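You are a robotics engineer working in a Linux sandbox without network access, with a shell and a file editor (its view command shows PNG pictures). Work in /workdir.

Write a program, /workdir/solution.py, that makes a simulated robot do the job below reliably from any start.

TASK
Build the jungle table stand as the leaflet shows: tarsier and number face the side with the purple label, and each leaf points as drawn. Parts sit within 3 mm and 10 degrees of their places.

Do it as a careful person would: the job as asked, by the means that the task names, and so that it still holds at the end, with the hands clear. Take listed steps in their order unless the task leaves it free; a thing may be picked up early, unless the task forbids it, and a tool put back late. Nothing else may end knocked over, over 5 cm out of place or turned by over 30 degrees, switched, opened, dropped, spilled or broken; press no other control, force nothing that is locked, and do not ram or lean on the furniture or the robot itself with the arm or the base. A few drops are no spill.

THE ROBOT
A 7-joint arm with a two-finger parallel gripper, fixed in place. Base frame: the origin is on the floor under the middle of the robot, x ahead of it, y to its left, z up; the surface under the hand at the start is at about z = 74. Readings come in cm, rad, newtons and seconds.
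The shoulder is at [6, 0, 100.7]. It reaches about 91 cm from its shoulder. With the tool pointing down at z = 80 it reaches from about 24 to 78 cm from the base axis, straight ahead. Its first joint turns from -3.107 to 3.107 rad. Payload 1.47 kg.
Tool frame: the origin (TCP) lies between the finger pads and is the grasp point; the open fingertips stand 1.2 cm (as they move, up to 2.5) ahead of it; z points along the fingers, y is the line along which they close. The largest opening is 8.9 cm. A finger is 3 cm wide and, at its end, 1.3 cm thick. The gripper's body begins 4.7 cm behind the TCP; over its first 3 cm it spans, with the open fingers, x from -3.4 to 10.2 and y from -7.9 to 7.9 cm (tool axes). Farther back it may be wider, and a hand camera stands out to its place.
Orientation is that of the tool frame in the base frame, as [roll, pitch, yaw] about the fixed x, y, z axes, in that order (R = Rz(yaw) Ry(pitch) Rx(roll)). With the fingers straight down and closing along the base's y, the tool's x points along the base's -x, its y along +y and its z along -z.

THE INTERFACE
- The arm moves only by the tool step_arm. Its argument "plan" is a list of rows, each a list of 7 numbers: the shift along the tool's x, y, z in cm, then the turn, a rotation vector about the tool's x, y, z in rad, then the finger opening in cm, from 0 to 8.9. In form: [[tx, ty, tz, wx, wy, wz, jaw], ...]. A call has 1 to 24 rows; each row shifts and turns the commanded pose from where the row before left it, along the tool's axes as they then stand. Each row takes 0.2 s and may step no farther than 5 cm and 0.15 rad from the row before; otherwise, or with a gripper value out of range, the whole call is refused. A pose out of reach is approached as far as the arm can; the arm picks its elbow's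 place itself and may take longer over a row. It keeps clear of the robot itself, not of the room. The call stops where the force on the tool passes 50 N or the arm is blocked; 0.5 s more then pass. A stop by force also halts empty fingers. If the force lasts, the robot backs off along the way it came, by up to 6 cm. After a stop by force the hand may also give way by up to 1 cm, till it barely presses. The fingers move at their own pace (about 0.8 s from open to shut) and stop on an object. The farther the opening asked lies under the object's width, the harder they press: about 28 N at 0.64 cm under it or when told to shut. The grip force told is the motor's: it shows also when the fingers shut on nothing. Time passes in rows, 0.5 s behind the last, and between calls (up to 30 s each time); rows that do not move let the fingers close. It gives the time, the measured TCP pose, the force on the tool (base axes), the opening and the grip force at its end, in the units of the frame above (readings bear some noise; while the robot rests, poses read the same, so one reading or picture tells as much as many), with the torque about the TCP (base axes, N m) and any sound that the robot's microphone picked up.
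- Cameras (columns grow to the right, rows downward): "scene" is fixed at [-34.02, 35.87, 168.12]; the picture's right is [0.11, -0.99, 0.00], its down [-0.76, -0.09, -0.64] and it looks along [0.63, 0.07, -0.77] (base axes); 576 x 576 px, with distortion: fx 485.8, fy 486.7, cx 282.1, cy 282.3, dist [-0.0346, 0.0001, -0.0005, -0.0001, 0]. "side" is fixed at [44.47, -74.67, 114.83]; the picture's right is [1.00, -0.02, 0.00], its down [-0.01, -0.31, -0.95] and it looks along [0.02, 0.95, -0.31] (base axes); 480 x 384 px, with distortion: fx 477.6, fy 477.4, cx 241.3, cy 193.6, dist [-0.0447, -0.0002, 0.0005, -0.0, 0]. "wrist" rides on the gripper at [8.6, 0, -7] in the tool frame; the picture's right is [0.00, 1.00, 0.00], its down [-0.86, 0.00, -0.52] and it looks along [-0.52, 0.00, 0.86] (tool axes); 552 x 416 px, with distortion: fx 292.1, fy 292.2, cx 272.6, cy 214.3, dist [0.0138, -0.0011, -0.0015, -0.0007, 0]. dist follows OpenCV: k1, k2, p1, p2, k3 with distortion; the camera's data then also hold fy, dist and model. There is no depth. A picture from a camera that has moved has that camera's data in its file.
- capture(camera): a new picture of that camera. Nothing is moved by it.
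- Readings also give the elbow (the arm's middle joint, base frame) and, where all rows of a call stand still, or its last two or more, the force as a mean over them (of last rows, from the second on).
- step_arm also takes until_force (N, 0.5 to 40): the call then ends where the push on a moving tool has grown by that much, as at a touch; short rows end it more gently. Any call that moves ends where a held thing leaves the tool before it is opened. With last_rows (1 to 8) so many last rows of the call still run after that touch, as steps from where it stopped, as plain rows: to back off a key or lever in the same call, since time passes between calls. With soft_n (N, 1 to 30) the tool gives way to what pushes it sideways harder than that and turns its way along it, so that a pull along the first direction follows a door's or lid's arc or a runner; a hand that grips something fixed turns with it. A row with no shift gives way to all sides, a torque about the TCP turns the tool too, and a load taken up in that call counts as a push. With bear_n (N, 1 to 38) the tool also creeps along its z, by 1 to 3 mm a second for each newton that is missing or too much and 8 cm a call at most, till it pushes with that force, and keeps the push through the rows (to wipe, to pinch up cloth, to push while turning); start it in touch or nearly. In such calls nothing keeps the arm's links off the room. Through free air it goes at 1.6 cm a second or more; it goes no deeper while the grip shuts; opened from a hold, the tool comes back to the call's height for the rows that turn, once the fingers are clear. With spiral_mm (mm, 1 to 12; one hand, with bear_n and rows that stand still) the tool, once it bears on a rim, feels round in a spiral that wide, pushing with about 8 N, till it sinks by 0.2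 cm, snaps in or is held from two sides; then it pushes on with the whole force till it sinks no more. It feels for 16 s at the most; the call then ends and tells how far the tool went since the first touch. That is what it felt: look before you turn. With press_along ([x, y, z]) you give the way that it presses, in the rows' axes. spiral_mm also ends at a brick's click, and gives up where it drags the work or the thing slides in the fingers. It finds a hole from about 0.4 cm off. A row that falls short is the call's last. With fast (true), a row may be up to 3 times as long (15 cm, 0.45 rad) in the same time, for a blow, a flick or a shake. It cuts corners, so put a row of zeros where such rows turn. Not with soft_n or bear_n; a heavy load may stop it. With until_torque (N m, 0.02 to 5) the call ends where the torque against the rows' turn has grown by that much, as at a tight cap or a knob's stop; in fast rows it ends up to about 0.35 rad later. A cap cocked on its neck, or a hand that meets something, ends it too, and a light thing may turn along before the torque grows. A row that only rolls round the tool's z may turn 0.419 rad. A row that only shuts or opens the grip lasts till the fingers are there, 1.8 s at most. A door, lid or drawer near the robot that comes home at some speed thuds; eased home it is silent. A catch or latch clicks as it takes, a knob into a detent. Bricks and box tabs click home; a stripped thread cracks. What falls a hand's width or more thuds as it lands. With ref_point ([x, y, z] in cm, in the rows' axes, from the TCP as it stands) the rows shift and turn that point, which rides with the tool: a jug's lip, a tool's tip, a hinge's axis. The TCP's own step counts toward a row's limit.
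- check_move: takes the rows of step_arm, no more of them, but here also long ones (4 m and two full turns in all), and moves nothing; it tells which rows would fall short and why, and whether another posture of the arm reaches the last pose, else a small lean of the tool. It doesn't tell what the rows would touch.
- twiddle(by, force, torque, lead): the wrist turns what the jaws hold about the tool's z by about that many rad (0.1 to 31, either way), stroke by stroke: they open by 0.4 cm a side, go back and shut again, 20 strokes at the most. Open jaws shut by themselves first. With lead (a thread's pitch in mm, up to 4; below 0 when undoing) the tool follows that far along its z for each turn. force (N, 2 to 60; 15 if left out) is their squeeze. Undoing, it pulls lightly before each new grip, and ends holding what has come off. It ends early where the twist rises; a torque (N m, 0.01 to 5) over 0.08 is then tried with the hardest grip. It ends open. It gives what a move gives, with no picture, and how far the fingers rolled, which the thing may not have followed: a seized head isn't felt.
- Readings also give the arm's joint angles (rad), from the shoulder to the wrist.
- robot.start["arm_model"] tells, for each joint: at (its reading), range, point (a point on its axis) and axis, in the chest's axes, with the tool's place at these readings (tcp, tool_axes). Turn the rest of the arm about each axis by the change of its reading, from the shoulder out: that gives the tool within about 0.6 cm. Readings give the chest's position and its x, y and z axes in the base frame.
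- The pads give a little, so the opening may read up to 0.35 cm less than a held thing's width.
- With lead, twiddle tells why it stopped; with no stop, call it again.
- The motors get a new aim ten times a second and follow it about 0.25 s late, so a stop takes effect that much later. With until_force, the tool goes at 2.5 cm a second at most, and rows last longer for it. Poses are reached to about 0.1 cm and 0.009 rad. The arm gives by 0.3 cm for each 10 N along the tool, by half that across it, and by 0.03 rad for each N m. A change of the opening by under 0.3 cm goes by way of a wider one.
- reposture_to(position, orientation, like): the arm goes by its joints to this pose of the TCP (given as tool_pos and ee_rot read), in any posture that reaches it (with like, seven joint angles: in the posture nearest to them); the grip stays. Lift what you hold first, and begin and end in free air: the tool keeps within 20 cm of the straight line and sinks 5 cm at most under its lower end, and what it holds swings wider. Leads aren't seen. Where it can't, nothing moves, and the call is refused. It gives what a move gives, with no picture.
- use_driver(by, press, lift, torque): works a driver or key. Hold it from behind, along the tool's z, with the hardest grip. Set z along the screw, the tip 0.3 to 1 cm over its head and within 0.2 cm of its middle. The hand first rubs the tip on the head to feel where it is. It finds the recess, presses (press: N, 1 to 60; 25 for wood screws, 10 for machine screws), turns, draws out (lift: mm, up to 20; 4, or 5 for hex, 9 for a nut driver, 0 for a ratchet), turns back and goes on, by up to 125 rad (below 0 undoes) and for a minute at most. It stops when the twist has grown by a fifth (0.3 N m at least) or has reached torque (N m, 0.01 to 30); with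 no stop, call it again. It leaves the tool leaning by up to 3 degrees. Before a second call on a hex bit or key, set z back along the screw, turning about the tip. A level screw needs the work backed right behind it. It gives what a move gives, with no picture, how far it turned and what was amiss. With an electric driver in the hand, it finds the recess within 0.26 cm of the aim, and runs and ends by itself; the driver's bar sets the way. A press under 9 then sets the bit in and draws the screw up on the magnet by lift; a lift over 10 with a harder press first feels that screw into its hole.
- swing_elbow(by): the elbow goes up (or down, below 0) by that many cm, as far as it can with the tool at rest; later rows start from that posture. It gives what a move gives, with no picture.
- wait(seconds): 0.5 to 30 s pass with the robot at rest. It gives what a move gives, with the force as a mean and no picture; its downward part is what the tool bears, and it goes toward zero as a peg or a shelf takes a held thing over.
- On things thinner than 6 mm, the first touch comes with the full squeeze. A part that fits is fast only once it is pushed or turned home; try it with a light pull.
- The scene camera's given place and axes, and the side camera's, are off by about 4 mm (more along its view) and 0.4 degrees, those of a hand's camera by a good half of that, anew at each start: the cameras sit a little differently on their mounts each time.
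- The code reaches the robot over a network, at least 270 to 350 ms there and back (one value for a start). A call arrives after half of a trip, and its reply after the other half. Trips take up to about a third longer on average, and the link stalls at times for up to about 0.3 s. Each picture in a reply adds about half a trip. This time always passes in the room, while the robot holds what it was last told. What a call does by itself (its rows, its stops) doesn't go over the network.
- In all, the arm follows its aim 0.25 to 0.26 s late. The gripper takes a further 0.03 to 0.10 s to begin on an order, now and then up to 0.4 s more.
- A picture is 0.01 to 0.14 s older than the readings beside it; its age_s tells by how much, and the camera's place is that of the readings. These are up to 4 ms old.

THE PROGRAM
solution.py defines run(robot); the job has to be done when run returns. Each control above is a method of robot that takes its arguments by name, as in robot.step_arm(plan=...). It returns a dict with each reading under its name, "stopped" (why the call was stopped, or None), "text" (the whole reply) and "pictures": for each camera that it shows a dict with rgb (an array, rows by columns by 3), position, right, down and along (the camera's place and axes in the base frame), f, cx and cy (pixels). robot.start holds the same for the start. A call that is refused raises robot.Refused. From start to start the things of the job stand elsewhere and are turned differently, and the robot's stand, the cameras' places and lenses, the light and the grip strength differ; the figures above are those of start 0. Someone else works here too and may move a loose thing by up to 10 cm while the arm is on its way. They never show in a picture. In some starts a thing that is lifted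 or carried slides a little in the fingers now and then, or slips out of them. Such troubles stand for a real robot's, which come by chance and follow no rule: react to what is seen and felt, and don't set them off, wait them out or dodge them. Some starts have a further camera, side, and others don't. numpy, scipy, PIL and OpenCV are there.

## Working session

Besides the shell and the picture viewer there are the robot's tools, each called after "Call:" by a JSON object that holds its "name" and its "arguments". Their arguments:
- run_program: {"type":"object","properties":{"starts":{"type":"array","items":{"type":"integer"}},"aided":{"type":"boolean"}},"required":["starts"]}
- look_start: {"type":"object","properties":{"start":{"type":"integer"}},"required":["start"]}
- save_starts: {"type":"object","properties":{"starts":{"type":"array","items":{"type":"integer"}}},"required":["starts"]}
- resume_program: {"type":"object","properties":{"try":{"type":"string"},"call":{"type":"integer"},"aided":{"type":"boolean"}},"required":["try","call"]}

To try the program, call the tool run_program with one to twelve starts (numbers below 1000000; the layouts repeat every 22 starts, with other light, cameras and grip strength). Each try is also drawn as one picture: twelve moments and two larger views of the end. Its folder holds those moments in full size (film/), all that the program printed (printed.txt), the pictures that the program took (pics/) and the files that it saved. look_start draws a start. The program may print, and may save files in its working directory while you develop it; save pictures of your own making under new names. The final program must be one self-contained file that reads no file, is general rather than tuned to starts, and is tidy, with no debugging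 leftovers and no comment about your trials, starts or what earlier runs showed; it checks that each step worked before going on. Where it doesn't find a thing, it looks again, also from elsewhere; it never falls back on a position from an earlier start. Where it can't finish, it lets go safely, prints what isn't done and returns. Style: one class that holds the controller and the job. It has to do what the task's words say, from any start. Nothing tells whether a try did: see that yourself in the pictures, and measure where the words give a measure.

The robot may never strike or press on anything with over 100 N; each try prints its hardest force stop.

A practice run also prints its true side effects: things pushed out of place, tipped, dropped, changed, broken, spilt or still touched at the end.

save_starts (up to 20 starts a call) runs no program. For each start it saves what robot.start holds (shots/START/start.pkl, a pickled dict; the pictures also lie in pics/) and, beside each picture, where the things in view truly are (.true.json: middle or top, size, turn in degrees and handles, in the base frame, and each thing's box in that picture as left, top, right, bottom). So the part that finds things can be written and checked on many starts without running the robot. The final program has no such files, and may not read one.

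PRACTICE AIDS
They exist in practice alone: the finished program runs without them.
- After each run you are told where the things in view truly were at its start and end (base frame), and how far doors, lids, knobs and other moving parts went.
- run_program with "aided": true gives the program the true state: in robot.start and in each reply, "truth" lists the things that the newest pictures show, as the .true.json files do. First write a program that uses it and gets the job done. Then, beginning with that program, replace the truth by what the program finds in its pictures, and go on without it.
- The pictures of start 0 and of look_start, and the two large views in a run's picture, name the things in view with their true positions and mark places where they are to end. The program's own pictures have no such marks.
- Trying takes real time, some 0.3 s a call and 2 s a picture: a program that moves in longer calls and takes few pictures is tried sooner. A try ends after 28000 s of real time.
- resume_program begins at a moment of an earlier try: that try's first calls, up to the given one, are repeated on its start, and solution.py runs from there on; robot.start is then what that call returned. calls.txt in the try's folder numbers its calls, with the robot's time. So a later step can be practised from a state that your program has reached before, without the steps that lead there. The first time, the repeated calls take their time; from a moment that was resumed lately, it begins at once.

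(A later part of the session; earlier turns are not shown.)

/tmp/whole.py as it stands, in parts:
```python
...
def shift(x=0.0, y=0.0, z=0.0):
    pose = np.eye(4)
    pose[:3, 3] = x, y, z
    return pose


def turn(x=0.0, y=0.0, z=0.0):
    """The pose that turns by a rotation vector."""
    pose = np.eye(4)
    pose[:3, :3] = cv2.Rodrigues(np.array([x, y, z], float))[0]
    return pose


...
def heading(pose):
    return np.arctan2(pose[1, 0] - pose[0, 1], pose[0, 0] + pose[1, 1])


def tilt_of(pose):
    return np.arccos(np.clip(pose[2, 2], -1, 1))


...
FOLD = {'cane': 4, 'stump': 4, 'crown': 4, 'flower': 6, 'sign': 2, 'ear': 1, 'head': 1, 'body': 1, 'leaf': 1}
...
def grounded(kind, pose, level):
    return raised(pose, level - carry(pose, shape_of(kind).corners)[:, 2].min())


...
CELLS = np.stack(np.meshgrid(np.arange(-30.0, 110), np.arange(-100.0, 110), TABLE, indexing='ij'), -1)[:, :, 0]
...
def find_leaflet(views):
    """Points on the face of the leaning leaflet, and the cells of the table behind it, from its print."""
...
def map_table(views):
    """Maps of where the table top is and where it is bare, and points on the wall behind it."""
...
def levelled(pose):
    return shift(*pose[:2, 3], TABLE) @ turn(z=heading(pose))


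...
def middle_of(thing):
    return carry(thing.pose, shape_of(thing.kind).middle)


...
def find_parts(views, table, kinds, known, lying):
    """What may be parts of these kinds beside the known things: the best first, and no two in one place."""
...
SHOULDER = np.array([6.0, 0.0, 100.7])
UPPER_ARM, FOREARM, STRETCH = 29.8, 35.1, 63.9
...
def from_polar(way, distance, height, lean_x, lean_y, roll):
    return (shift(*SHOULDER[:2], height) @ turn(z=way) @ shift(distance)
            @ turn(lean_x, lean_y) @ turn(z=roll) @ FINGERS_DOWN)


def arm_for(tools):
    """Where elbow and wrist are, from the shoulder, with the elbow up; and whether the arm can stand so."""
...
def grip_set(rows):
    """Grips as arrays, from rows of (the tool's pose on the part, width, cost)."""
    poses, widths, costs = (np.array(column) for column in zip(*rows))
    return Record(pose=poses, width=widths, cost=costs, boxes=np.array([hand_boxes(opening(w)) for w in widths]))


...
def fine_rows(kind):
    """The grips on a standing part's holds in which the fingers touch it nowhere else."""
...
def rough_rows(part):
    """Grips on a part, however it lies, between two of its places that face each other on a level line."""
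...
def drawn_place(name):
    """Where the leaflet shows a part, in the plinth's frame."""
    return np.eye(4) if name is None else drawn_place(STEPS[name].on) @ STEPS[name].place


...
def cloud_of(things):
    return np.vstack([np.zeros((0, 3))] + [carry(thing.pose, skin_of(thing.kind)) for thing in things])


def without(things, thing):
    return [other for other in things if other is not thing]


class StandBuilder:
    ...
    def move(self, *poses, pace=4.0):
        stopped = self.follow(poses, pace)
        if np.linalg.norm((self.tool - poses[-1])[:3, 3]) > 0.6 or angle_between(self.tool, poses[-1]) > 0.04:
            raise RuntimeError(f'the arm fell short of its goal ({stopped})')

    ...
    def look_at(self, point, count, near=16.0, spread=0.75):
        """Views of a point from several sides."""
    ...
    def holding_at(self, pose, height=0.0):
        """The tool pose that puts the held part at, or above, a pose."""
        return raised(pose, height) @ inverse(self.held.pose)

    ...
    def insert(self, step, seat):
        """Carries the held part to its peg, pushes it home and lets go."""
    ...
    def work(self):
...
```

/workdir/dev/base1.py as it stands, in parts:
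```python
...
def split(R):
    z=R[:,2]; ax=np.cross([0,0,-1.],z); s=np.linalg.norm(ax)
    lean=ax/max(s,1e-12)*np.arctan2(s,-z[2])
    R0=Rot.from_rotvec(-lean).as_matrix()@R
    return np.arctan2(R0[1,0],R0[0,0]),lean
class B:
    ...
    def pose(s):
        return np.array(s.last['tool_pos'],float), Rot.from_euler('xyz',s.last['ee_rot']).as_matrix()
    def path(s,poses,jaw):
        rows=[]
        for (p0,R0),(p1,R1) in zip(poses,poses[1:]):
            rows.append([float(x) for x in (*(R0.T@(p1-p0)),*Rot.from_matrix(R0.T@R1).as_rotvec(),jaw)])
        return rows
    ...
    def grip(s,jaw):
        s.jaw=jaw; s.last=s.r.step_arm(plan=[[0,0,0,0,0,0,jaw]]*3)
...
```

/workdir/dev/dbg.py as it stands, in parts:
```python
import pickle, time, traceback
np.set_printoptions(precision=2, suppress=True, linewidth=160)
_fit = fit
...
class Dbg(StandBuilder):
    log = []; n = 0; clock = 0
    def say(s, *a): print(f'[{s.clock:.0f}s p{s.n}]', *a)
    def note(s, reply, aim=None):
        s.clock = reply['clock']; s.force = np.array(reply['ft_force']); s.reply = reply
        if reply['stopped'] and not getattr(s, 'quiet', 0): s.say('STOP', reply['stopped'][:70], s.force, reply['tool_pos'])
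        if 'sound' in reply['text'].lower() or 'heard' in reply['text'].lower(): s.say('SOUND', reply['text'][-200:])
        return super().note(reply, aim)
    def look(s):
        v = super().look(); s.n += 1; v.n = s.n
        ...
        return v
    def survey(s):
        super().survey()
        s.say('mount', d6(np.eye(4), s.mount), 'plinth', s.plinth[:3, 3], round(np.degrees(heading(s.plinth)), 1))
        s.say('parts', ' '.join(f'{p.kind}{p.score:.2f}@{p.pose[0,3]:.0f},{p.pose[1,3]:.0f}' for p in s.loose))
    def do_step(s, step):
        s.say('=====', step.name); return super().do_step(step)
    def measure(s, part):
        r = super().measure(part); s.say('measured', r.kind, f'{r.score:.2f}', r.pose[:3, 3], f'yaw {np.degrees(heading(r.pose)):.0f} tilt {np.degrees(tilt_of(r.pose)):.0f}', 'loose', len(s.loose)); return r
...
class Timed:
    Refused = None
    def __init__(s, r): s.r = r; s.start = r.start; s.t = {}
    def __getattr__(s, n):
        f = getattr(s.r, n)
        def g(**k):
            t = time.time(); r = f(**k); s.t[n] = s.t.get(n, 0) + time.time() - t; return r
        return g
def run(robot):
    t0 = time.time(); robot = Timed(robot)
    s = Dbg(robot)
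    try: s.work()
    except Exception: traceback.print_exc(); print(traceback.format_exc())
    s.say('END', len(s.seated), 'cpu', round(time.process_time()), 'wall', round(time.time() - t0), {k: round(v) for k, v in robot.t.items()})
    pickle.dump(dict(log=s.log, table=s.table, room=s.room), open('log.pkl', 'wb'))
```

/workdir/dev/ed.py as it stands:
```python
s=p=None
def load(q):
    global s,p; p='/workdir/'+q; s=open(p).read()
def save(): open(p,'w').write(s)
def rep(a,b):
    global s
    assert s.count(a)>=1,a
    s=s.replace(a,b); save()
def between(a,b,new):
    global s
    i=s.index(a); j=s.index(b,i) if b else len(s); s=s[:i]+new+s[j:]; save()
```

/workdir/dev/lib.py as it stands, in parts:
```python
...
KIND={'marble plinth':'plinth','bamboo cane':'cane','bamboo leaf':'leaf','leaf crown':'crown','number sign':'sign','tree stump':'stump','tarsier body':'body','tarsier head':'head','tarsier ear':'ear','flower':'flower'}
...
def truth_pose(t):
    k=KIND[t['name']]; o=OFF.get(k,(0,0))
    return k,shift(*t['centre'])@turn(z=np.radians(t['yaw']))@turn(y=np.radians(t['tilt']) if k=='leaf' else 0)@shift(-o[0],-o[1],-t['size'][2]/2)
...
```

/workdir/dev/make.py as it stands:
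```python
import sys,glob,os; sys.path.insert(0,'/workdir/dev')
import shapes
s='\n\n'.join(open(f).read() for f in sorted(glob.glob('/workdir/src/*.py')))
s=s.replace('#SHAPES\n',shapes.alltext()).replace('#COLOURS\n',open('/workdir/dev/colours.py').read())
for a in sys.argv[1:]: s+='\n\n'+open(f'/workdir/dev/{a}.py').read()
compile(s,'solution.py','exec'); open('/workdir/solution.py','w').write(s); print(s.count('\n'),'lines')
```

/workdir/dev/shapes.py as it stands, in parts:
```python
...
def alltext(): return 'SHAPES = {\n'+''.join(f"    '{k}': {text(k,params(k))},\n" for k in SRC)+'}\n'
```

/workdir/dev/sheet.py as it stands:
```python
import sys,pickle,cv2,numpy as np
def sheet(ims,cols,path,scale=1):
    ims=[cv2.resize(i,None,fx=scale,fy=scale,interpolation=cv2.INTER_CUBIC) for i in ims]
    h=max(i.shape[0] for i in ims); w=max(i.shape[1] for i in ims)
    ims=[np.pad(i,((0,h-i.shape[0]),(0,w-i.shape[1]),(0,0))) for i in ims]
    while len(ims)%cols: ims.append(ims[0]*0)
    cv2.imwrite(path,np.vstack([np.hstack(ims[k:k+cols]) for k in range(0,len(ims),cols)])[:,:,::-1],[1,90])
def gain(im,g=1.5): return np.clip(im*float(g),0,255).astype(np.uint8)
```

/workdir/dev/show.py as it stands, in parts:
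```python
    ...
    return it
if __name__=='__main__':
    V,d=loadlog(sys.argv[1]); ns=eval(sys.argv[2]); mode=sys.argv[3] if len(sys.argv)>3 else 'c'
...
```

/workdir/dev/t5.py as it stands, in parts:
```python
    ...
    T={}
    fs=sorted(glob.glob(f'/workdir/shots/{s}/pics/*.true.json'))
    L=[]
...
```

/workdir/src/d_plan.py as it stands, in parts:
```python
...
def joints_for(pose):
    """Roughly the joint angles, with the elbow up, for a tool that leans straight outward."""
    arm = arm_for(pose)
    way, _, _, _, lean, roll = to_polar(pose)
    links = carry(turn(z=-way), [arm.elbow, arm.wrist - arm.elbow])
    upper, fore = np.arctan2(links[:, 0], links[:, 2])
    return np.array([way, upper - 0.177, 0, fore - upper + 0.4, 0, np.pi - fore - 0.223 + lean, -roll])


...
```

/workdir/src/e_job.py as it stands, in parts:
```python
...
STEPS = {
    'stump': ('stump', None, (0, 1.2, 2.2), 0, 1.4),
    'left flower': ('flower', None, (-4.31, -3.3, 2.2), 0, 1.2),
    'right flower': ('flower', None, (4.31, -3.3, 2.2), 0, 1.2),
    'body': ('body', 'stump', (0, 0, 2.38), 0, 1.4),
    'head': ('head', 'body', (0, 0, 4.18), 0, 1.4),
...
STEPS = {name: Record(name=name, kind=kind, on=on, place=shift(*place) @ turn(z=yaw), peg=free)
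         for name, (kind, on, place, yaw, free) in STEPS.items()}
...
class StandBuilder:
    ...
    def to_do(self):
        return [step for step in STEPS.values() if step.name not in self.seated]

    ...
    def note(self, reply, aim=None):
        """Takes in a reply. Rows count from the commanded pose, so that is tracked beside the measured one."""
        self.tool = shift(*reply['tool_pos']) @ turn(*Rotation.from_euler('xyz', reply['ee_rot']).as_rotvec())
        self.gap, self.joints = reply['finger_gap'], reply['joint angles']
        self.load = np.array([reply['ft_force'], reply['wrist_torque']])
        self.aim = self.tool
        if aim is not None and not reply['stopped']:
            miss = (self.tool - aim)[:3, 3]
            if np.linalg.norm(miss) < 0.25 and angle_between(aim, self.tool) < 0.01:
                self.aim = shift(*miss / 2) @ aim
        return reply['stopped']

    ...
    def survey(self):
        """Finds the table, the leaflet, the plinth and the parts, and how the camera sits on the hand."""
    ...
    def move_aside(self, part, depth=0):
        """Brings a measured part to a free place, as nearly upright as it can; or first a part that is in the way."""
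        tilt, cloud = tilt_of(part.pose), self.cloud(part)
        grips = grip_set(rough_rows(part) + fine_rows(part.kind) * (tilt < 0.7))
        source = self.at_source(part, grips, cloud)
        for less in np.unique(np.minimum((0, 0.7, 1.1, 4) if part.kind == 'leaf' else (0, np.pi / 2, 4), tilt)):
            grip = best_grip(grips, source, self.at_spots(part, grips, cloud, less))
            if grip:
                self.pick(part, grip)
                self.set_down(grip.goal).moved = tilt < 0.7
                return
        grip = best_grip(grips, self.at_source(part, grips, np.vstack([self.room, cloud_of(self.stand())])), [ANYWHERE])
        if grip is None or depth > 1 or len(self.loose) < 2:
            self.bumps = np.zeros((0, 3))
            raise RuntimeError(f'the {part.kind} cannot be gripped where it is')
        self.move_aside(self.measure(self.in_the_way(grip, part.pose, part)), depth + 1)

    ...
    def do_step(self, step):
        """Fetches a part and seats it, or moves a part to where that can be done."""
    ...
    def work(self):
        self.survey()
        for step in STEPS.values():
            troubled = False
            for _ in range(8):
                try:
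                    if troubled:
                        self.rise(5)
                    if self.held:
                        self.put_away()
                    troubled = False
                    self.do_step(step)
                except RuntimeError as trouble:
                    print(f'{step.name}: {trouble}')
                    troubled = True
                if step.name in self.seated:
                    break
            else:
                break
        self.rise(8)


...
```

```bash
cd /workdir && grep -v "^ \|Traceback" runs/019_start5/printed.txt | cut -c1-200 | head -70; tail -5 runs/019_start5/calls.txt
```

```text
[123s p24] mount [-0.2   0.12 -0.49] [0.2 0.  0. ] plinth [38.56 33.54 74.  ] -45.1
[123s p24] parts leaf0.92@12,71 leaf0.90@28,58 body0.88@83,8 ear0.88@42,42 cane0.86@46,49 ear0.86@56,22 head0.86@70,19 leaf0.85@4,51 sign0.85@60,3 cane0.84@53,34 stump0.82@33,18 crown0.81@20,48 cane0.
[123s p24] ===== stump
[166s p26] measured stump 0.84 [33.   17.56 73.97] yaw 17 tilt 0 loose 17
[166s p26] grip w1.0 cost 0.14 [0.   0.   4.99] pitch 0 q [ 0.71 -0.29 -0.09  2.7  -0.05  0.74 -0.97]
[180s p27] gap 0.98 24.3
[186s p28] held [ 0.01 -0.01  0.  ] [ 0.2 -0.  -0.1] m0.52 | [0.05 0.   0.07] [ 0.7 -0.1 -1.6] m0.52 gap 0.98
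[186s p28] stand [-0.02 -0.03  0.  ] [-0.   0.   0.1] m0.46
[190s p28] press left 0.00 [0.04 0.  ] [ 0.5  1.4 -0.2]
[193s p29] check [ 0.03  0.01 -0.01] [0.2 0.1 0.3] m0.72 True True
[193s p29] ===== left flower
[206s p31] measured flower 0.82 [25.19 29.36 73.97] yaw -6 tilt 0 loose 16
[206s p31] grip w2.8 cost 0.21 [-0.    0.    3.67] pitch 0 q [ 0.9  -0.26  0.18  2.6   0.06  0.8  -1.53]
[221s p32] gap 2.76 23.8
[228s p33] held [ 0.02 -0.02  0.01] [ 0.3 -0.3  0.1] m0.76 | [0.05 0.03 0.08] [ 0.6 -0.4  0.4] m0.78 gap 2.76
[228s p33] stand [0.07 0.03 0.02] [ 0.3  0.  -0.2] m0.51
[233s p33] press left -0.02 [-0.01 -0.  ] [-0.4  0.3  0.1]
[236s p34] check [-0.   -0.03  0.01] [ 0.5 -0.2 -0.2] m0.89 True True
[236s p34] ===== right flower
[252s p36] measured flower 0.75 [35.16 10.14 74.  ] yaw 25 tilt 0 loose 15
[252s p36] grip w2.8 cost 0.21 [0.   0.   3.67] pitch 0 q [ 0.38 -0.3  -0.04  2.73 -0.02  0.71  0.02]
[266s p37] gap 0.0 19.4
right flower: the fingers did not close on the flower as they should
[269s p37] ===== right flower
[293s p41] measured flower 0.82 [33.14 15.22 73.96] yaw 26 tilt 0 loose 15
[293s p41] measured flower 0.82 [33.14 15.22 73.96] yaw 26 tilt 0 loose 15
[293s p41] grip w2.8 cost 0.21 [0.   0.   3.67] pitch 0 q [ 0.74 -0.4  -0.15  2.72 -0.08  0.82 -1.42]
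[309s p42] gap 2.75 23.9
[315s p43] held [-0.05 -0.05  0.02] [-0.4 -0.5  0.3] m0.68 | [ 0.04 -0.07  0.11] [-1.1 -0.7  0.3] m0.72 gap 2.75
[315s p43] stand [-0.04  0.03  0.02] [0.2 0.1 0.2] m0.53
[320s p43] press left 1.02 [-0.02 -0.  ] [ 1.2 -0.3 -0.7]
[322s p44] held [-0.03 -0.01  0.01] [-0.2  0.6  0.2] m0.69 | [ 0.03 -0.01  0.09] [-0.4  1.3  0.2] m0.72 gap 2.75
[322s p44] stand [-0.01 -0.01  0.02] [0.2 0.1 0. ] m0.53
[329s p44] press left -0.05 [-0.01  0.02] [ 0.3 -0.5  0.6]
[332s p45] check [ 0.01 -0.01  0.01] [ 0.2  0.2 -0.4] m0.85 True True
[332s p45] ===== body
[346s p47] measured body 0.52 [83.27  8.38 74.02] yaw 63 tilt 0 loose 14
[346s p47] aside body 0
TypeError: can't multiply sequence by non-int of type 'numpy.bool'
TypeError: can't multiply sequence by non-int of type 'numpy.bool'

[346s p47] END 3 cpu 115 wall 406 {'reposture_to': 2, 'step_arm': 202, 'capture': 78, 'swing_elbow': 11}
140 339.5 s step_arm
141 341.1 s step_arm
142 341.5 s capture
143 345.8 s step_arm
144 346.2 s capture
```

```bash
cd /workdir && grep -v "^ \|Traceback" runs/019_start1/printed.txt | cut -c1-200 | head -40; python3 - <<'E'
import sys; sys.path.insert(0,'dev')
import shapes
print(shapes.alltext()); print(open('dev/colours.py').read())
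E
```

```text
[133s p24] mount [0.04 0.01 0.07] [0.  0.1 0.1] plinth [40.57 -4.59 74.  ] -2.7
[133s p24] parts leaf0.91@53,27 leaf0.91@42,28 stump0.88@51,-35 sign0.87@69,-25 leaf0.85@34,28 ear0.85@46,-20 cane0.84@65,-6 cane0.83@50,-15 head0.83@59,-19 body0.83@69,-48 crown0.83@49,9 cane0.83@55,
[133s p24] ===== stump
[179s p26] measured stump 0.75 [ 51.1  -35.04  74.54] yaw -22 tilt 0 loose 17
[179s p26] grip w1.0 cost 0.14 [0.   0.   4.99] pitch 0 q [-0.66  0.45  0.02  1.76 -0.02  0.93 -1.54]
[193s p27] gap 1.0 27.9
[200s p28] held [-0.01  0.01  0.  ] [ 0.  -0.  -0.1] m0.45 | [-0.03  0.01 -0.05] [ 0.2 -0.3 -1.8] m0.44 gap 1.0
[200s p28] stand [-0.02 -0.   -0.02] [0.  0.  0.1] m0.44
[205s p28] press left 1.16 [ 0.06 -0.  ] [-0.4  0.2 -0.9]
[207s p29] held [-0.04 -0.    0.  ] [ 0.1  0.4 -0. ] m0.43 | [-0.02 -0.    0.04] [0.5 0.6 2.9] m0.43 gap 1.0
[207s p29] stand [-0.01  0.03 -0.01] [ 0. -0. -0.] m0.44
[211s p29] press left 0.05 [0.02 0.02] [-0.2 -0.6 -0.2]
[214s p30] check [ 0.   -0.04  0.04] [-0.  -0.3  0.4] m0.70 True True
[214s p30] ===== left flower
[226s p32] measured flower 0.73 [ 36.98 -19.3   74.04] yaw 82 tilt 0 loose 16
[226s p32] grip w2.8 cost 0.28 [ 0.   -0.    3.67] pitch 0 q [-0.21 -0.21 -0.27  2.56 -0.08  0.79 -1.43]
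[243s p33] gap 2.77 27.3
[250s p34] held [-0.    0.01  0.  ] [-0.6  0.3 -0.1] m0.68 | [-0.01 -0.    0.  ] [-0.9  0.3 -0.1] m0.67 gap 2.77
[250s p34] stand [ 0.02 -0.04 -0.01] [ 0.2  0.  -0. ] m0.50
[255s p34] press left 0.02 [0.05 0.03] [-0.5  0.1 -0.7]
[258s p35] check [ 0.01 -0.02 -0.06] [ 0.2 -0.  -0.3] m0.83 True True
[258s p35] ===== right flower
[277s p37] measured flower 0.74 [ 62.08 -59.25  73.96] yaw 56 tilt 1 loose 15
[277s p37] aside flower 0
TypeError: can't multiply sequence by non-int of type 'numpy.bool'
TypeError: can't multiply sequence by non-int of type 'numpy.bool'

[277s p37] END 2 cpu 66 wall 299 {'reposture_to': 1, 'step_arm': 138, 'capture': 62, 'swing_elbow': 33}
SHAPES = {
    'plinth': [
        ('marble', np.vstack([lathe((2.04, 0), (2.04, 2.2)) + [x * (11 - 2.04), y * (5.5 - 2.04), 0] for x in (-1, 1) for y in (-1, 1)])),
        ('brass', peg(0.95, 2.2, 3.6, 0.14, 0, 1.2)),
        *mirrored(('brass', peg(0.95, 2.2, 3.6, 0.14, 8.01, 2.0)),
                  ('brass', lathe((0.37, 2.2), (0.37, 3.4 - 0.12), (0.37 - 0.12, 3.4), sides=16) + [4.31, -3.3, 0]))],
    'cane': [
        ('cane', lathe((1.34, 0), (1.34, 0.22), (1.17, 0.81))),
        ('cane', lathe((1.17, 0.81), (1.16, 4.71))),
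        ('cane', lathe((1.16, 4.71), (1.36, 4.88), (1.36, 5.19), (1.29, 5.22))),
        ('wood', peg(0.99, 5.22, 7.8, 0.14))],
    'stump': [
        ('bark', lathe((2.3, 0), (2.2, 0.58))),
        ('bark', lathe((2.2, 0.58), (2.06, 2.38))),
        ('wood', peg(0.98, 2.38, 3.8, 0.11))],
    'flower': [
        ('red', lathe((0.89, 0), (0.89, 1.04))),
        ('red', lathe((0.89, 1.04), (1.23, 2.49))),
        *around(6, ('red', np.vstack([lathe((0.3, 1.04), sides=10) + [0.89 - 0.3, 0, 0], lathe((0.44, 2.43), (0.44, 2.5), sides=10) + [1.08, 0, 0]]))),
        ('gold', lathe((0.52, 2.49), (0.52, 2.5), sides=16))],
    'body': [
        ('fur', lathe((1.65, 0), (2.03, 0.76), (2.03, 1.98), (1.71, 3.3), (1.46, 4.18), oval=1.01)),
        ('wood', peg(0.99, 4.18, 5.6, 0.16)),
        ('cream', rod((0, -1.5, 1.89), (0, -2.04, 1.89), 1.36, 0.99) * [0.87, 1, 1]),
        *mirrored(('fur', rod((1.58, -0.37, 3.31), (1.85, -1.43, 2.49), 0.3)),
                  ('fur', rod((1.85, -1.43, 2.49), (0.73, -2.24, 2.7), 0.3)),
                  ('red', lathe((0.52, 0), (0.52, 0.3), (0.3, 0.6), oval=1.28, sides=12) + [1.35, -1.47, 0])),
        ('fur', rod((0, 1.7, 0.69), (0, 2.99, 0.89), 0.25)),
        ('fur', rod((0, 2.99, 0.89), (0, 3.39, 2.15), 0.25)),
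        ('fur', rod((0, 3.39, 2.15), (0, 2.91, 3.4), 0.25))],
    'head': [
        ('fur', lathe((1.68, 0), (2.4, 0.61), (2.76, 1.4), (2.84, 2.12), (2.74, 3.05), (2.37, 4.0), oval=0.8)),
        *mirrored(('wood', peg(0.57, 4.0, 4.9, 0.08, 1.45, 0.0)),
                  ('dark', rod((1.15, -1.69, 2.38), (1.3, -2.16, 2.38), 1.13)),
                  ('iris', rod((1.3, -2.16, 2.38), (1.3 + 0.06, -2.16 - 0.2, 2.38), 1.05, 0.65)))],
    'ear': [
        ('fur', slab([(0.65, 0), (1.03, 1.0), (0.88, 1.9), (0, 2.95)], -0.62, 0.62)),
        ('red', slab([(0.4, 0.39), (0.7, 1.11), (0.55, 1.84), (0, 2.5)], -0.62 - 0.04, 0))],
    'leaf': [
        ('leaf', lathe((1.35, 0), (1.35, 1.18))),
        ('leaf', blade((1.0, 0.48), (7.86, 2.66), 3.69, 0.23, 0.9, 0.98)),
        ('vein', rod((1.56, 0, 0.84), (7.36, 0, 2.71), 0.07)),
        ('hole', box(-0.52, 0.52, -0.52, 0.52, 1.18 - 0.02, 1.18 + 0.005))],
    'crown': [
        ('leaf', lathe((1.33, 0), (1.33, 2.85))),
        *around(4, ('sprout', blade((0.47, 3.07), (2.35, 6.12), 1.9, 0.26, 0.81, 0.9)))],
    'sign': [
        ('gold', lathe((1.34, 0), (1.34, 3.06))),
        ('gold', carry(shift(z=5.29) @ turn(x=np.pi / 2), lathe((2.38, -0.4), (2.38, 0.4), sides=40)))],
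}

# Per colour: its tint under white light, then the spread in strength and in hue.
COLOURS = {
    'marble': (0.015, 0.02, 0.04, 0.025),
    'brass': (0.12, 0.30, 0.08, 0.03),
    'cane': (-0.07, 0.25, 0.07, 0.03),
    'wood': (0.12, 0.23, 0.07, 0.02),
    'bark': (0.15, 0.16, 0.07, 0.02),
    'red': (0.42, 0.26, 0.12, 0.035),
    'gold': (0.13, 0.39, 0.09, 0.025),
    'fur': (0.17, 0.25, 0.07, 0.018),
    'cream': (0.07, 0.15, 0.05, 0.02),
    'dark': (0.23, 0.20, 0.10, 0.025),
    'iris': (0.18, 0.37, 0.09, 0.025),
    'leaf': (-0.27, 0.10, 0.10, 0.035),
    'vein': (-0.09, 0.13, 0.06, 0.04),
    'hole': (-0.15, 0.03, 0.16, 0.08),
    'sprout': (-0.26, 0.27, 0.09, 0.045),
}
```

```bash
cd /workdir && python3 - <<'E'
import sys; sys.path.insert(0,'dev')
from ed import *
load('src/e_job.py')
rep("grips = grip_set(rough_rows(part) + fine_rows(part.kind) * (tilt < 0.7))","grips = grip_set(rough_rows(part) + (fine_rows(part.kind) if tilt < 0.7 else []))")
load('dev/dbg.py')
rep("""        s.say('=====', step.name); return super().do_step(step)""",
"""        s.say('=====', step.name, 'call', getattr(s.robot, 'calls', 0))
        s.states.append(dict(call=getattr(s.robot, 'calls', 0), seated=s.seated, plinth=s.plinth, mount=s.mount, white=s.white, bumps=s.bumps, jaw=s.jaw, lost_at=s.lost_at,
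                             loose=[{k: v for k, v in vars(p).items() if k != 'views'} for p in s.loose]))
        return super().do_step(step)""")
rep("log = []; n = 0; clock = 0","log = []; states = []; n = 0; clock = 0")
rep("""    def survey(s):
        super().survey()""","""    def survey(s):
        if RESUME:
            d = pickle.load(open(f'/workdir/runs/{RESUME[0]}/log.pkl', 'rb'))
            st = dict([x for x in d['states'] if x['call'] == RESUME[1]][0]); s.robot.calls = st.pop('call')
            st['loose'] = [Record(**p) for p in st['loose']]
            vars(s).update(st, table=d['table'], room=d['room']); return
        super().survey()""")
rep("import pickle, time, traceback","import pickle, time, traceback\nRESUME = None")
rep("""    Refused = None
    def __init__(s, r): s.r = r; s.start = r.start; s.t = {}""","""    def __init__(s, r): s.r = r; s.start = r.start; s.t = {}; s.calls = 0; s.Refused = r.Refused""")
rep("t = time.time(); r = f(**k);","t = time.time(); s.calls += 1; r = f(**k);")
rep("except Exception: traceback.print_exc(); print(traceback.format_exc())","except Exception: print(traceback.format_exc()[-900:])")
rep("dict(log=s.log, table=s.table, room=s.room)","dict(log=s.log, table=s.table, room=s.room, states=s.states)")
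load('dev/make.py')
rep("for a in sys.argv[1:]: s+='\\n\\n'+open(f'/workdir/dev/{a}.py').read()","for a in sys.argv[1:2]: s+='\\n\\n'+open(f'/workdir/dev/{a}.py').read()\nif len(sys.argv)>2: s=s.replace('RESUME = None',f'RESUME = ({sys.argv[2]!r}, {sys.argv[3]})')")
load('src/e_job.py')
rep("        for step in STEPS.values():\n            troubled","        for step in self.to_do():\n            troubled")
E
cat > dev/mock.py <<'E'
"""planning-only mock: truth instead of vision, kinematic arm"""
from lib import *
import traceback
np.set_printoptions(precision=1, suppress=True, linewidth=160)
print(os.listdir('/workdir/shots/1'), os.listdir('/workdir/shots/1/pics'))
E
cd dev; python3 mock.py; cat data.py; cat t14.py | head -40; head -c 900 ../shots/1/pics/*scene.true.json
```

```text
['start.pkl', 'pics'] ['000_wrist.true.json', '000_scene.png', '000_side.true.json', '000_wrist.json', '000_scene.json', '000_scene.true.json', '000_wrist.png', '000_side.json', '000_side.png']
from lib import *
RUNS={s:f'/workdir/runs/016_start{s}' for s in range(12)}; RUNS[21]='/workdir/runs/013_start21'
def load(s):
    L=pickle.load(open(RUNS[s]+'/log.pkl','rb')); w=white_of([Record(rgb=np.float32(l['pic']['rgb'])) for l in L])
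    V=[make_view(l['pic'],camera_pose(l['pic']),w) for l in L]
    for v in V: v.hand=[(finger_shape(8.9),v.pose@inverse(CAMERA))]
    return V,L[-1]['truth'],w
from lib import *
for k in (sys.argv[1:] or HOLDS):
  t=time.time()
  for lean in [l for l in leans_of(k,True) if .7<tilt_of(l)<(3.1 if k=='leaf' else 1.9)][:5]:
    out=[]
    lean=turn(z=-np.arctan2(lean[1,2],lean[0,2]))@lean
    for yaw in range(0,181,45):
        part=Record(kind=k,pose=grounded(k,shift(54,0)@turn(z=np.radians(yaw))@lean,TABLE))
        rows=rough_rows(part); tilt=tilt_of(part.pose)
        g=grip_set(rows); src=judge(g,part.pose,TABLE,np.zeros((0,3))); res='X'
        for less in (0,0.7,1.1) if k=='leaf' else (0,):
            ln=turn(*unit(np.cross(part.pose[:3,2],UP))*(tilt-min(less,tilt)))@part.pose
            goals=[judge(g,shift(*[52,-10,TABLE]-carry(r,shape_of(k).middle)*[1,1,0])@r,TABLE,np.zeros((0,3))) for r in [grounded(k,sp@ln,0) for sp in spins(12)]]
            b=best_grip(g,src,goals)
            if b: res=f'{np.degrees(min(less,tilt)):.0f}(w{b.width:.1f} c{b.cost:.1f} L{180-np.degrees(tilt_of(part.pose@b.pose)):.0f})'; break
        out.append(res)
    print(k,f'{np.degrees(tilt):.0f}',len(rows),' '.join(out),flush=True)
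  print(round(time.time()-t))
{"time_s": 0.0, "things": [{"name": "marble plinth", "centre": [40.6, -4.5, 75.8], "size": [22.0, 11.0, 3.6], "yaw": -3.0, "tilt": 0, "foot_top_z": [74.0, 77.6], "box": [302, 302, 411, 396]}, {"name": "bamboo cane", "centre": [60.5, 37.4, 77.9], "size": [2.7, 2.7, 7.8], "yaw": -93.0, "tilt": 0, "foot_top_z": [74.0, 81.8], "box": [99, 357, 119, 391]}, {"name": "bamboo cane", "centre": [65.1, -5.9, 77.9], "size": [2.7, 2.7, 7.8], "yaw": 87.0, "tilt": 0, "foot_top_z": [74.0, 81.8], "box": [277, 253, 291, 286]}, {"name": "bamboo cane", "centre": [54.8, 39.5, 77.9], "size": [2.7, 2.7, 7.8], "yaw": 5.0, "tilt": 0, "foot_top_z": [74.0, 81.8], "box": [100, 383, 123, 420]}, {"name": "bamboo cane", "centre": [52.2, -20.0, 77.9], "size": [2.7, 2.7, 7.8], "yaw": 137.0, "tilt": 0, "foot_top_z": [74.0, 81.8], "box": [365, 259, 378, 292]}, {"name": "bamboo cane", "centre": [49.8, -15.0, 77.9], "size": 
```

```bash
cd /workdir && cat > dev/mock.py <<'E'
"""planning-only mock: truth instead of vision, kinematic arm"""
from lib import *
import traceback, data
np.set_printoptions(precision=1, suppress=True, linewidth=160)
def scene(s):
    f=f'/workdir/v/scene{s}.pkl'
    if os.path.exists(f): return pickle.load(open(f,'rb'))
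    T={}
    for j in glob.glob(f'/workdir/shots/{s}/pics/*.true.json'):
        for t in json.load(open(j))['things']:
            if t['name'] in KIND: T[tuple(t['centre'])]=t
    things=[]
    for t in T.values():
        k,p=truth_pose(t)
        if k=='ear' and t['tilt']>30: p=shift(*t['centre'])@turn(z=np.radians(t['yaw']))@turn(x=np.radians(t['tilt']))@shift(0,0,-1.45)
        if k=='leaf': p=shift(*t['centre'])@turn(z=np.radians(t['yaw']))@turn(y=np.radians(min(t['tilt'],21)))@shift(-3.3,0,-1.3)
        things.append(Record(kind=k,pose=grounded(k,p,max(t['foot_top_z'][0],74)),score=.9))
    plinth=[t for t in things if t.kind=='plinth'][0]; things=without(things,plinth)
    if s in data.RUNS:
        V,_,_=data.load(s); table=map_table(V); room=table.wall
        lf=find_leaflet(V)
        if lf: room=np.vstack([room,lf.skin]); table.top&=~lf.shade
        things+=[Record(kind='flower',pose=p.pose,score=.9) for p in find_parts(V,table,['flower'],[plinth]+things,False) if p.score>.5][:2]
    else:
        pts=np.array([t.pose[:2,3] for t in things+[plinth]])-CELLS[0,0,:2]
        top=cv2.fillConvexPoly(np.zeros(CELLS.shape[:2],np.uint8),cv2.convexHull(np.int32(pts[:,::-1])),1)
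        top=cv2.dilate(top,np.ones((17,17),np.uint8))>0
        bare=top&(cKDTree(cloud_of(things+[plinth])[:,:2]).query(CELLS[...,:2])[0]>2)
        table=Record(top=top,bare=bare,wall=np.zeros((0,3))); room=np.zeros((0,3))
    rng=np.random.default_rng(s)
    for k in FOLD:
        while sum(t.kind==k for t in things)<sum(x.kind==k for x in STEPS.values()):
            c=CELLS[table.bare]; c=c[rng.integers(len(c))]
            if 28<np.linalg.norm((c-SHOULDER)[:2])<80 and np.linalg.norm((cloud_of(things+[plinth])-c)[:,:2],axis=1).min()>3.5+2*(k!='flower'):
                things.append(Record(kind=k,pose=shift(*c)@turn(z=rng.uniform(0,6)),score=.9))
    r=dict(plinth=levelled(plinth.pose),loose=things,table=table,room=room); pickle.dump(r,open(f,'wb')); return r
class Fake:
    class Refused(Exception): pass
    def __init__(s): s.pose=from_polar(0,38,101,0,-.3,0); s.gap=8.9; s.rows=0; s.start=s.reply(); s.width=0
    def reply(s): return {'tool_pos':s.pose[:3,3],'ee_rot':Rotation.from_matrix(s.pose[:3,:3]).as_euler('xyz'),'finger_gap':s.gap,'joint angles':[0]*7,'ft_force':[0]*3,'wrist_torque':[0]*3,'stopped':None}
    def step_arm(s,plan,**k):
        for r in plan:
            s.pose=s.pose@shift(*r[:3])@turn(*r[3:6]); s.gap=r[6] or s.width; s.rows+=1
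            if arm_for(s.pose).span>STRETCH+.8: print('   OUT OF REACH',s.pose[:3,3],arm_for(s.pose).span)
        s.rows+=4
        return s.reply()
class Mock(StandBuilder):
    pics=0; out=None
    def survey(s): vars(s).update(s.sc)
    def look(s): s.pics+=1; return Record(tool=s.tool)
    def is_gone(s,p,v): return False
    def review(s,v): pass
    def measure(s,part): part.views=s.look_at(middle_of(part),2); return part
    def track_stand(s,*a): pass
    def find_seat(s,step,*a): return s.plinth@drawn_place(step.name)
    def measure_held(s,v): return Record(match=1,pose=s.tool@s.held.pose)
    def press(s,seat): s.move(s.holding_at(seat)); return 0
    def check(s,step,views): return Record(there=True,home=True,pose=s.plinth@drawn_place(step.name))
    def pick(s,part,grip):
        s.robot.width=grip.width
        L=lambda p:f'{180-np.degrees(tilt_of(p@grip.pose)):.0f}'
        s.out.append(f'{part.kind}(w{grip.width:.1f} c{grip.cost:.1f} L{L(part.pose)}>{L(grip.goal)})'); super().pick(part,grip)
    def set_down(s,pose):
        s.out[-1]='*'+s.out[-1]+(f't{np.degrees(tilt_of(pose)):.0f}' if tilt_of(pose)>.1 else '')
        tool=s.holding_at(pose); p=super().set_down(pose); p.pose=pose
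        if tilt_of(pose)<.7 and p.kind=='leaf': p.pose=grounded('leaf',shift(*pose[:3,3])@turn(z=heading(pose)),74)
        return p
def fit(shape,pose,*a,**k): return Record(pose=pose,match=1)
if __name__=='__main__':
  for n in eval(sys.argv[1]):
    t=time.process_time(); m=Mock(Fake()); m.sc=scene(n); m.out=[]; t=time.process_time()
    try: m.work()
    except Exception: print(traceback.format_exc()[-700:])
    odd=[o for o in m.out if o[0]=='*' or float(o.split(' c')[1].split()[0])>float(os.environ.get('C',2))]
    print(f'S{n}: {len(m.seated)}/17 pics {m.pics} rows {m.robot.rows} cpu {time.process_time()-t:.0f} |',' '.join(odd),flush=True)
E
python3 dev/make.py dbg; cd dev; (OMP_NUM_THREADS=1 timeout 3000 python3 mock.py "range(22)" > ../v/mock.txt 2>&1 &) ; sleep 100; cat ../v/mock.txt
```

```text
1668 lines
418, in pick
    part.pose = fit(shape_of(part.kind), part.pose, [*part.views, view], [0.2, 0.2, 0.2, 0.02, 0.02, 0.05],
                ~~~^^^^^^^^^^^^^^^^^^^^^^^^^^^^^^^^^^^^^^^^^^^^^^^^^^^^^^^^^^^^^^^^^^^^^^^^^^^^^^^^^^^^^^^^
                    solids_of(self.things(part)), reaches=(3, 2, 2)).pose
                    ^^^^^^^^^^^^^^^^^^^^^^^^^^^^^^^^^^^^^^^^^^^^^^^^
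  File "/tmp/whole.py", line 459, in fit
    lines = [(outline(shape, pose, view, others), view) for view in views]
              ~~~~~~~^^^^^^^^^^^^^^^^^^^^^^^^^^^
  File "/tmp/whole.py", line 382, in outline
    eye = view.pose[:3, 3]
          ^^^^^^^^^
AttributeError: 'types.SimpleNamespace' object has no attribute 'pose'

S0: 0/17 pics 3 rows 58 cpu 2 | 
418, in pick
    part.pose = fit(shape_of(part.kind), part.pose, [*part.views, view], [0.2, 0.2, 0.2, 0.02, 0.02, 0.05],
                ~~~^^^^^^^^^^^^^^^^^^^^^^^^^^^^^^^^^^^^^^^^^^^^^^^^^^^^^^^^^^^^^^^^^^^^^^^^^^^^^^^^^^^^^^^^
                    solids_of(self.things(part)), reaches=(3, 2, 2)).pose
                    ^^^^^^^^^^^^^^^^^^^^^^^^^^^^^^^^^^^^^^^^^^^^^^^^
  File "/tmp/whole.py", line 459, in fit
    lines = [(outline(shape, pose, view, others), view) for view in views]
              ~~~~~~~^^^^^^^^^^^^^^^^^^^^^^^^^^^
  File "/tmp/whole.py", line 382, in outline
    eye = view.pose[:3, 3]
          ^^^^^^^^^
AttributeError: 'types.SimpleNamespace' object has no attribute 'pose'

S1: 0/17 pics 3 rows 72 cpu 1 | 
418, in pick
    part.pose = fit(shape_of(part.kind), part.pose, [*part.views, view], [0.2, 0.2, 0.2, 0.02, 0.02, 0.05],
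                ~~~^^^^^^^^^^^^^^^^^^^^^^^^^^^^^^^^^^^^^^^^^^^^^^^^^^^^^^^^^^^^^^^^^^^^^^^^^^^^^^^^^^^^^^^^
                    solids_of(self.things(part)), reaches=(3, 2, 2)).pose
                    ^^^^^^^^^^^^^^^^^^^^^^^^^^^^^^^^^^^^^^^^^^^^^^^^
  File "/tmp/whole.py", line 459, in fit
    lines = [(outline(shape, pose, view, others), view) for view in views]
              ~~~~~~~^^^^^^^^^^^^^^^^^^^^^^^^^^^
  File "/tmp/whole.py", line 382, in outline
    eye = view.pose[:3, 3]
          ^^^^^^^^^
AttributeError: 'types.SimpleNamespace' object has no attribute 'pose'

S2: 0/17 pics 3 rows 66 cpu 1 | 
418, in pick
    part.pose = fit(shape_of(part.kind), part.pose, [*part.views, view], [0.2, 0.2, 0.2, 0.02, 0.02, 0.05],
                ~~~^^^^^^^^^^^^^^^^^^^^^^^^^^^^^^^^^^^^^^^^^^^^^^^^^^^^^^^^^^^^^^^^^^^^^^^^^^^^^^^^^^^^^^^^
                    solids_of(self.things(part)), reaches=(3, 2, 2)).pose
                    ^^^^^^^^^^^^^^^^^^^^^^^^^^^^^^^^^^^^^^^^^^^^^^^^
  File "/tmp/whole.py", line 459, in fit
    lines = [(outline(shape, pose, view, others), view) for view in views]
              ~~~~~~~^^^^^^^^^^^^^^^^^^^^^^^^^^^
  File "/tmp/whole.py", line 382, in outline
    eye = view.pose[:3, 3]
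          ^^^^^^^^^
AttributeError: 'types.SimpleNamespace' object has no attribute 'pose'

S3: 0/17 pics 3 rows 60 cpu 1 | 
418, in pick
    part.pose = fit(shape_of(part.kind), part.pose, [*part.views, view], [0.2, 0.2, 0.2, 0.02, 0.02, 0.05],
                ~~~^^^^^^^^^^^^^^^^^^^^^^^^^^^^^^^^^^^^^^^^^^^^^^^^^^^^^^^^^^^^^^^^^^^^^^^^^^^^^^^^^^^^^^^^
                    solids_of(self.things(part)), reaches=(3, 2, 2)).pose
                    ^^^^^^^^^^^^^^^^^^^^^^^^^^^^^^^^^^^^^^^^^^^^^^^^
  File "/tmp/whole.py", line 459, in fit
    lines = [(outline(shape, pose, view, others), view) for view in views]
              ~~~~~~~^^^^^^^^^^^^^^^^^^^^^^^^^^^
  File "/tmp/whole.py", line 382, in outline
    eye = view.pose[:3, 3]
          ^^^^^^^^^
AttributeError: 'types.SimpleNamespace' object has no attribute 'pose'

S4: 0/17 pics 3 rows 64 cpu 1 | 
418, in pick
    part.pose = fit(shape_of(part.kind), part.pose, [*part.views, view], [0.2, 0.2, 0.2, 0.02, 0.02, 0.05],
                ~~~^^^^^^^^^^^^^^^^^^^^^^^^^^^^^^^^^^^^^^^^^^^^^^^^^^^^^^^^^^^^^^^^^^^^^^^^^^^^^^^^^^^^^^^^
                    solids_of(self.things(part)), reaches=(3, 2, 2)).pose
                    ^^^^^^^^^^^^^^^^^^^^^^^^^^^^^^^^^^^^^^^^^^^^^^^^
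  File "/tmp/whole.py", line 459, in fit
    lines = [(outline(shape, pose, view, others), view) for view in views]
              ~~~~~~~^^^^^^^^^^^^^^^^^^^^^^^^^^^
  File "/tmp/whole.py", line 382, in outline
    eye = view.pose[:3, 3]
          ^^^^^^^^^
AttributeError: 'types.SimpleNamespace' object has no attribute 'pose'

S5: 0/17 pics 3 rows 67 cpu 4 | 
418, in pick
    part.pose = fit(shape_of(part.kind), part.pose, [*part.views, view], [0.2, 0.2, 0.2, 0.02, 0.02, 0.05],
                ~~~^^^^^^^^^^^^^^^^^^^^^^^^^^^^^^^^^^^^^^^^^^^^^^^^^^^^^^^^^^^^^^^^^^^^^^^^^^^^^^^^^^^^^^^^
                    solids_of(self.things(part)), reaches=(3, 2, 2)).pose
                    ^^^^^^^^^^^^^^^^^^^^^^^^^^^^^^^^^^^^^^^^^^^^^^^^
  File "/tmp/whole.py", line 459, in fit
    lines = [(outline(shape, pose, view, others), view) for view in views]
              ~~~~~~~^^^^^^^^^^^^^^^^^^^^^^^^^^^
  File "/tmp/whole.py", line 382, in outline
    eye = view.pose[:3, 3]
          ^^^^^^^^^
AttributeError: 'types.SimpleNamespace' object has no attribute 'pose'

S6: 0/17 pics 3 rows 68 cpu 1 | 
418, in pick
    part.pose = fit(shape_of(part.kind), part.pose, [*part.views, view], [0.2, 0.2, 0.2, 0.02, 0.02, 0.05],
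                ~~~^^^^^^^^^^^^^^^^^^^^^^^^^^^^^^^^^^^^^^^^^^^^^^^^^^^^^^^^^^^^^^^^^^^^^^^^^^^^^^^^^^^^^^^^
                    solids_of(self.things(part)), reaches=(3, 2, 2)).pose
                    ^^^^^^^^^^^^^^^^^^^^^^^^^^^^^^^^^^^^^^^^^^^^^^^^
  File "/tmp/whole.py", line 459, in fit
    lines = [(outline(shape, pose, view, others), view) for view in views]
              ~~~~~~~^^^^^^^^^^^^^^^^^^^^^^^^^^^
  File "/tmp/whole.py", line 382, in outline
    eye = view.pose[:3, 3]
          ^^^^^^^^^
AttributeError: 'types.SimpleNamespace' object has no attribute 'pose'

S7: 0/17 pics 3 rows 57 cpu 1 | 
418, in pick
    part.pose = fit(shape_of(part.kind), part.pose, [*part.views, view], [0.2, 0.2, 0.2, 0.02, 0.02, 0.05],
                ~~~^^^^^^^^^^^^^^^^^^^^^^^^^^^^^^^^^^^^^^^^^^^^^^^^^^^^^^^^^^^^^^^^^^^^^^^^^^^^^^^^^^^^^^^^
                    solids_of(self.things(part)), reaches=(3, 2, 2)).pose
                    ^^^^^^^^^^^^^^^^^^^^^^^^^^^^^^^^^^^^^^^^^^^^^^^^
  File "/tmp/whole.py", line 459, in fit
    lines = [(outline(shape, pose, view, others), view) for view in views]
              ~~~~~~~^^^^^^^^^^^^^^^^^^^^^^^^^^^
  File "/tmp/whole.py", line 382, in outline
    eye = view.pose[:3, 3]
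          ^^^^^^^^^
AttributeError: 'types.SimpleNamespace' object has no attribute 'pose'

S8: 0/17 pics 3 rows 75 cpu 6 | 
```

```bash
cd /workdir/dev && pkill -f mock.py; sed -i 's/^def fit(shape,pose,\*a,\*\*k): return Record(pose=pose,match=1)/import lib; lib.fit=lambda shape,pose,*a,**k: Record(pose=pose,match=1)/' mock.py && sed -i 's/format_exc()\[-700:\]/format_exc()[-300:]/' mock.py && OMP_NUM_THREADS=1 timeout 500 python3 mock.py "[1]" | tail -20 && (OMP_NUM_THREADS=1 timeout 3000 python3 mock.py "range(22)" > ../v/mock.txt 2>&1 &)
```

```text
S1: 17/17 pics 93 rows 2838 cpu 68 | *flower(w2.8 c2.3 L31>30) *body(w4.6 c2.5 L20>20) ear(w1.2 c2.1 L0>0) leaf(w2.7 c4.2 L0>0) leaf(w2.7 c2.2 L0>0) leaf(w2.7 c2.3 L2>0)
```

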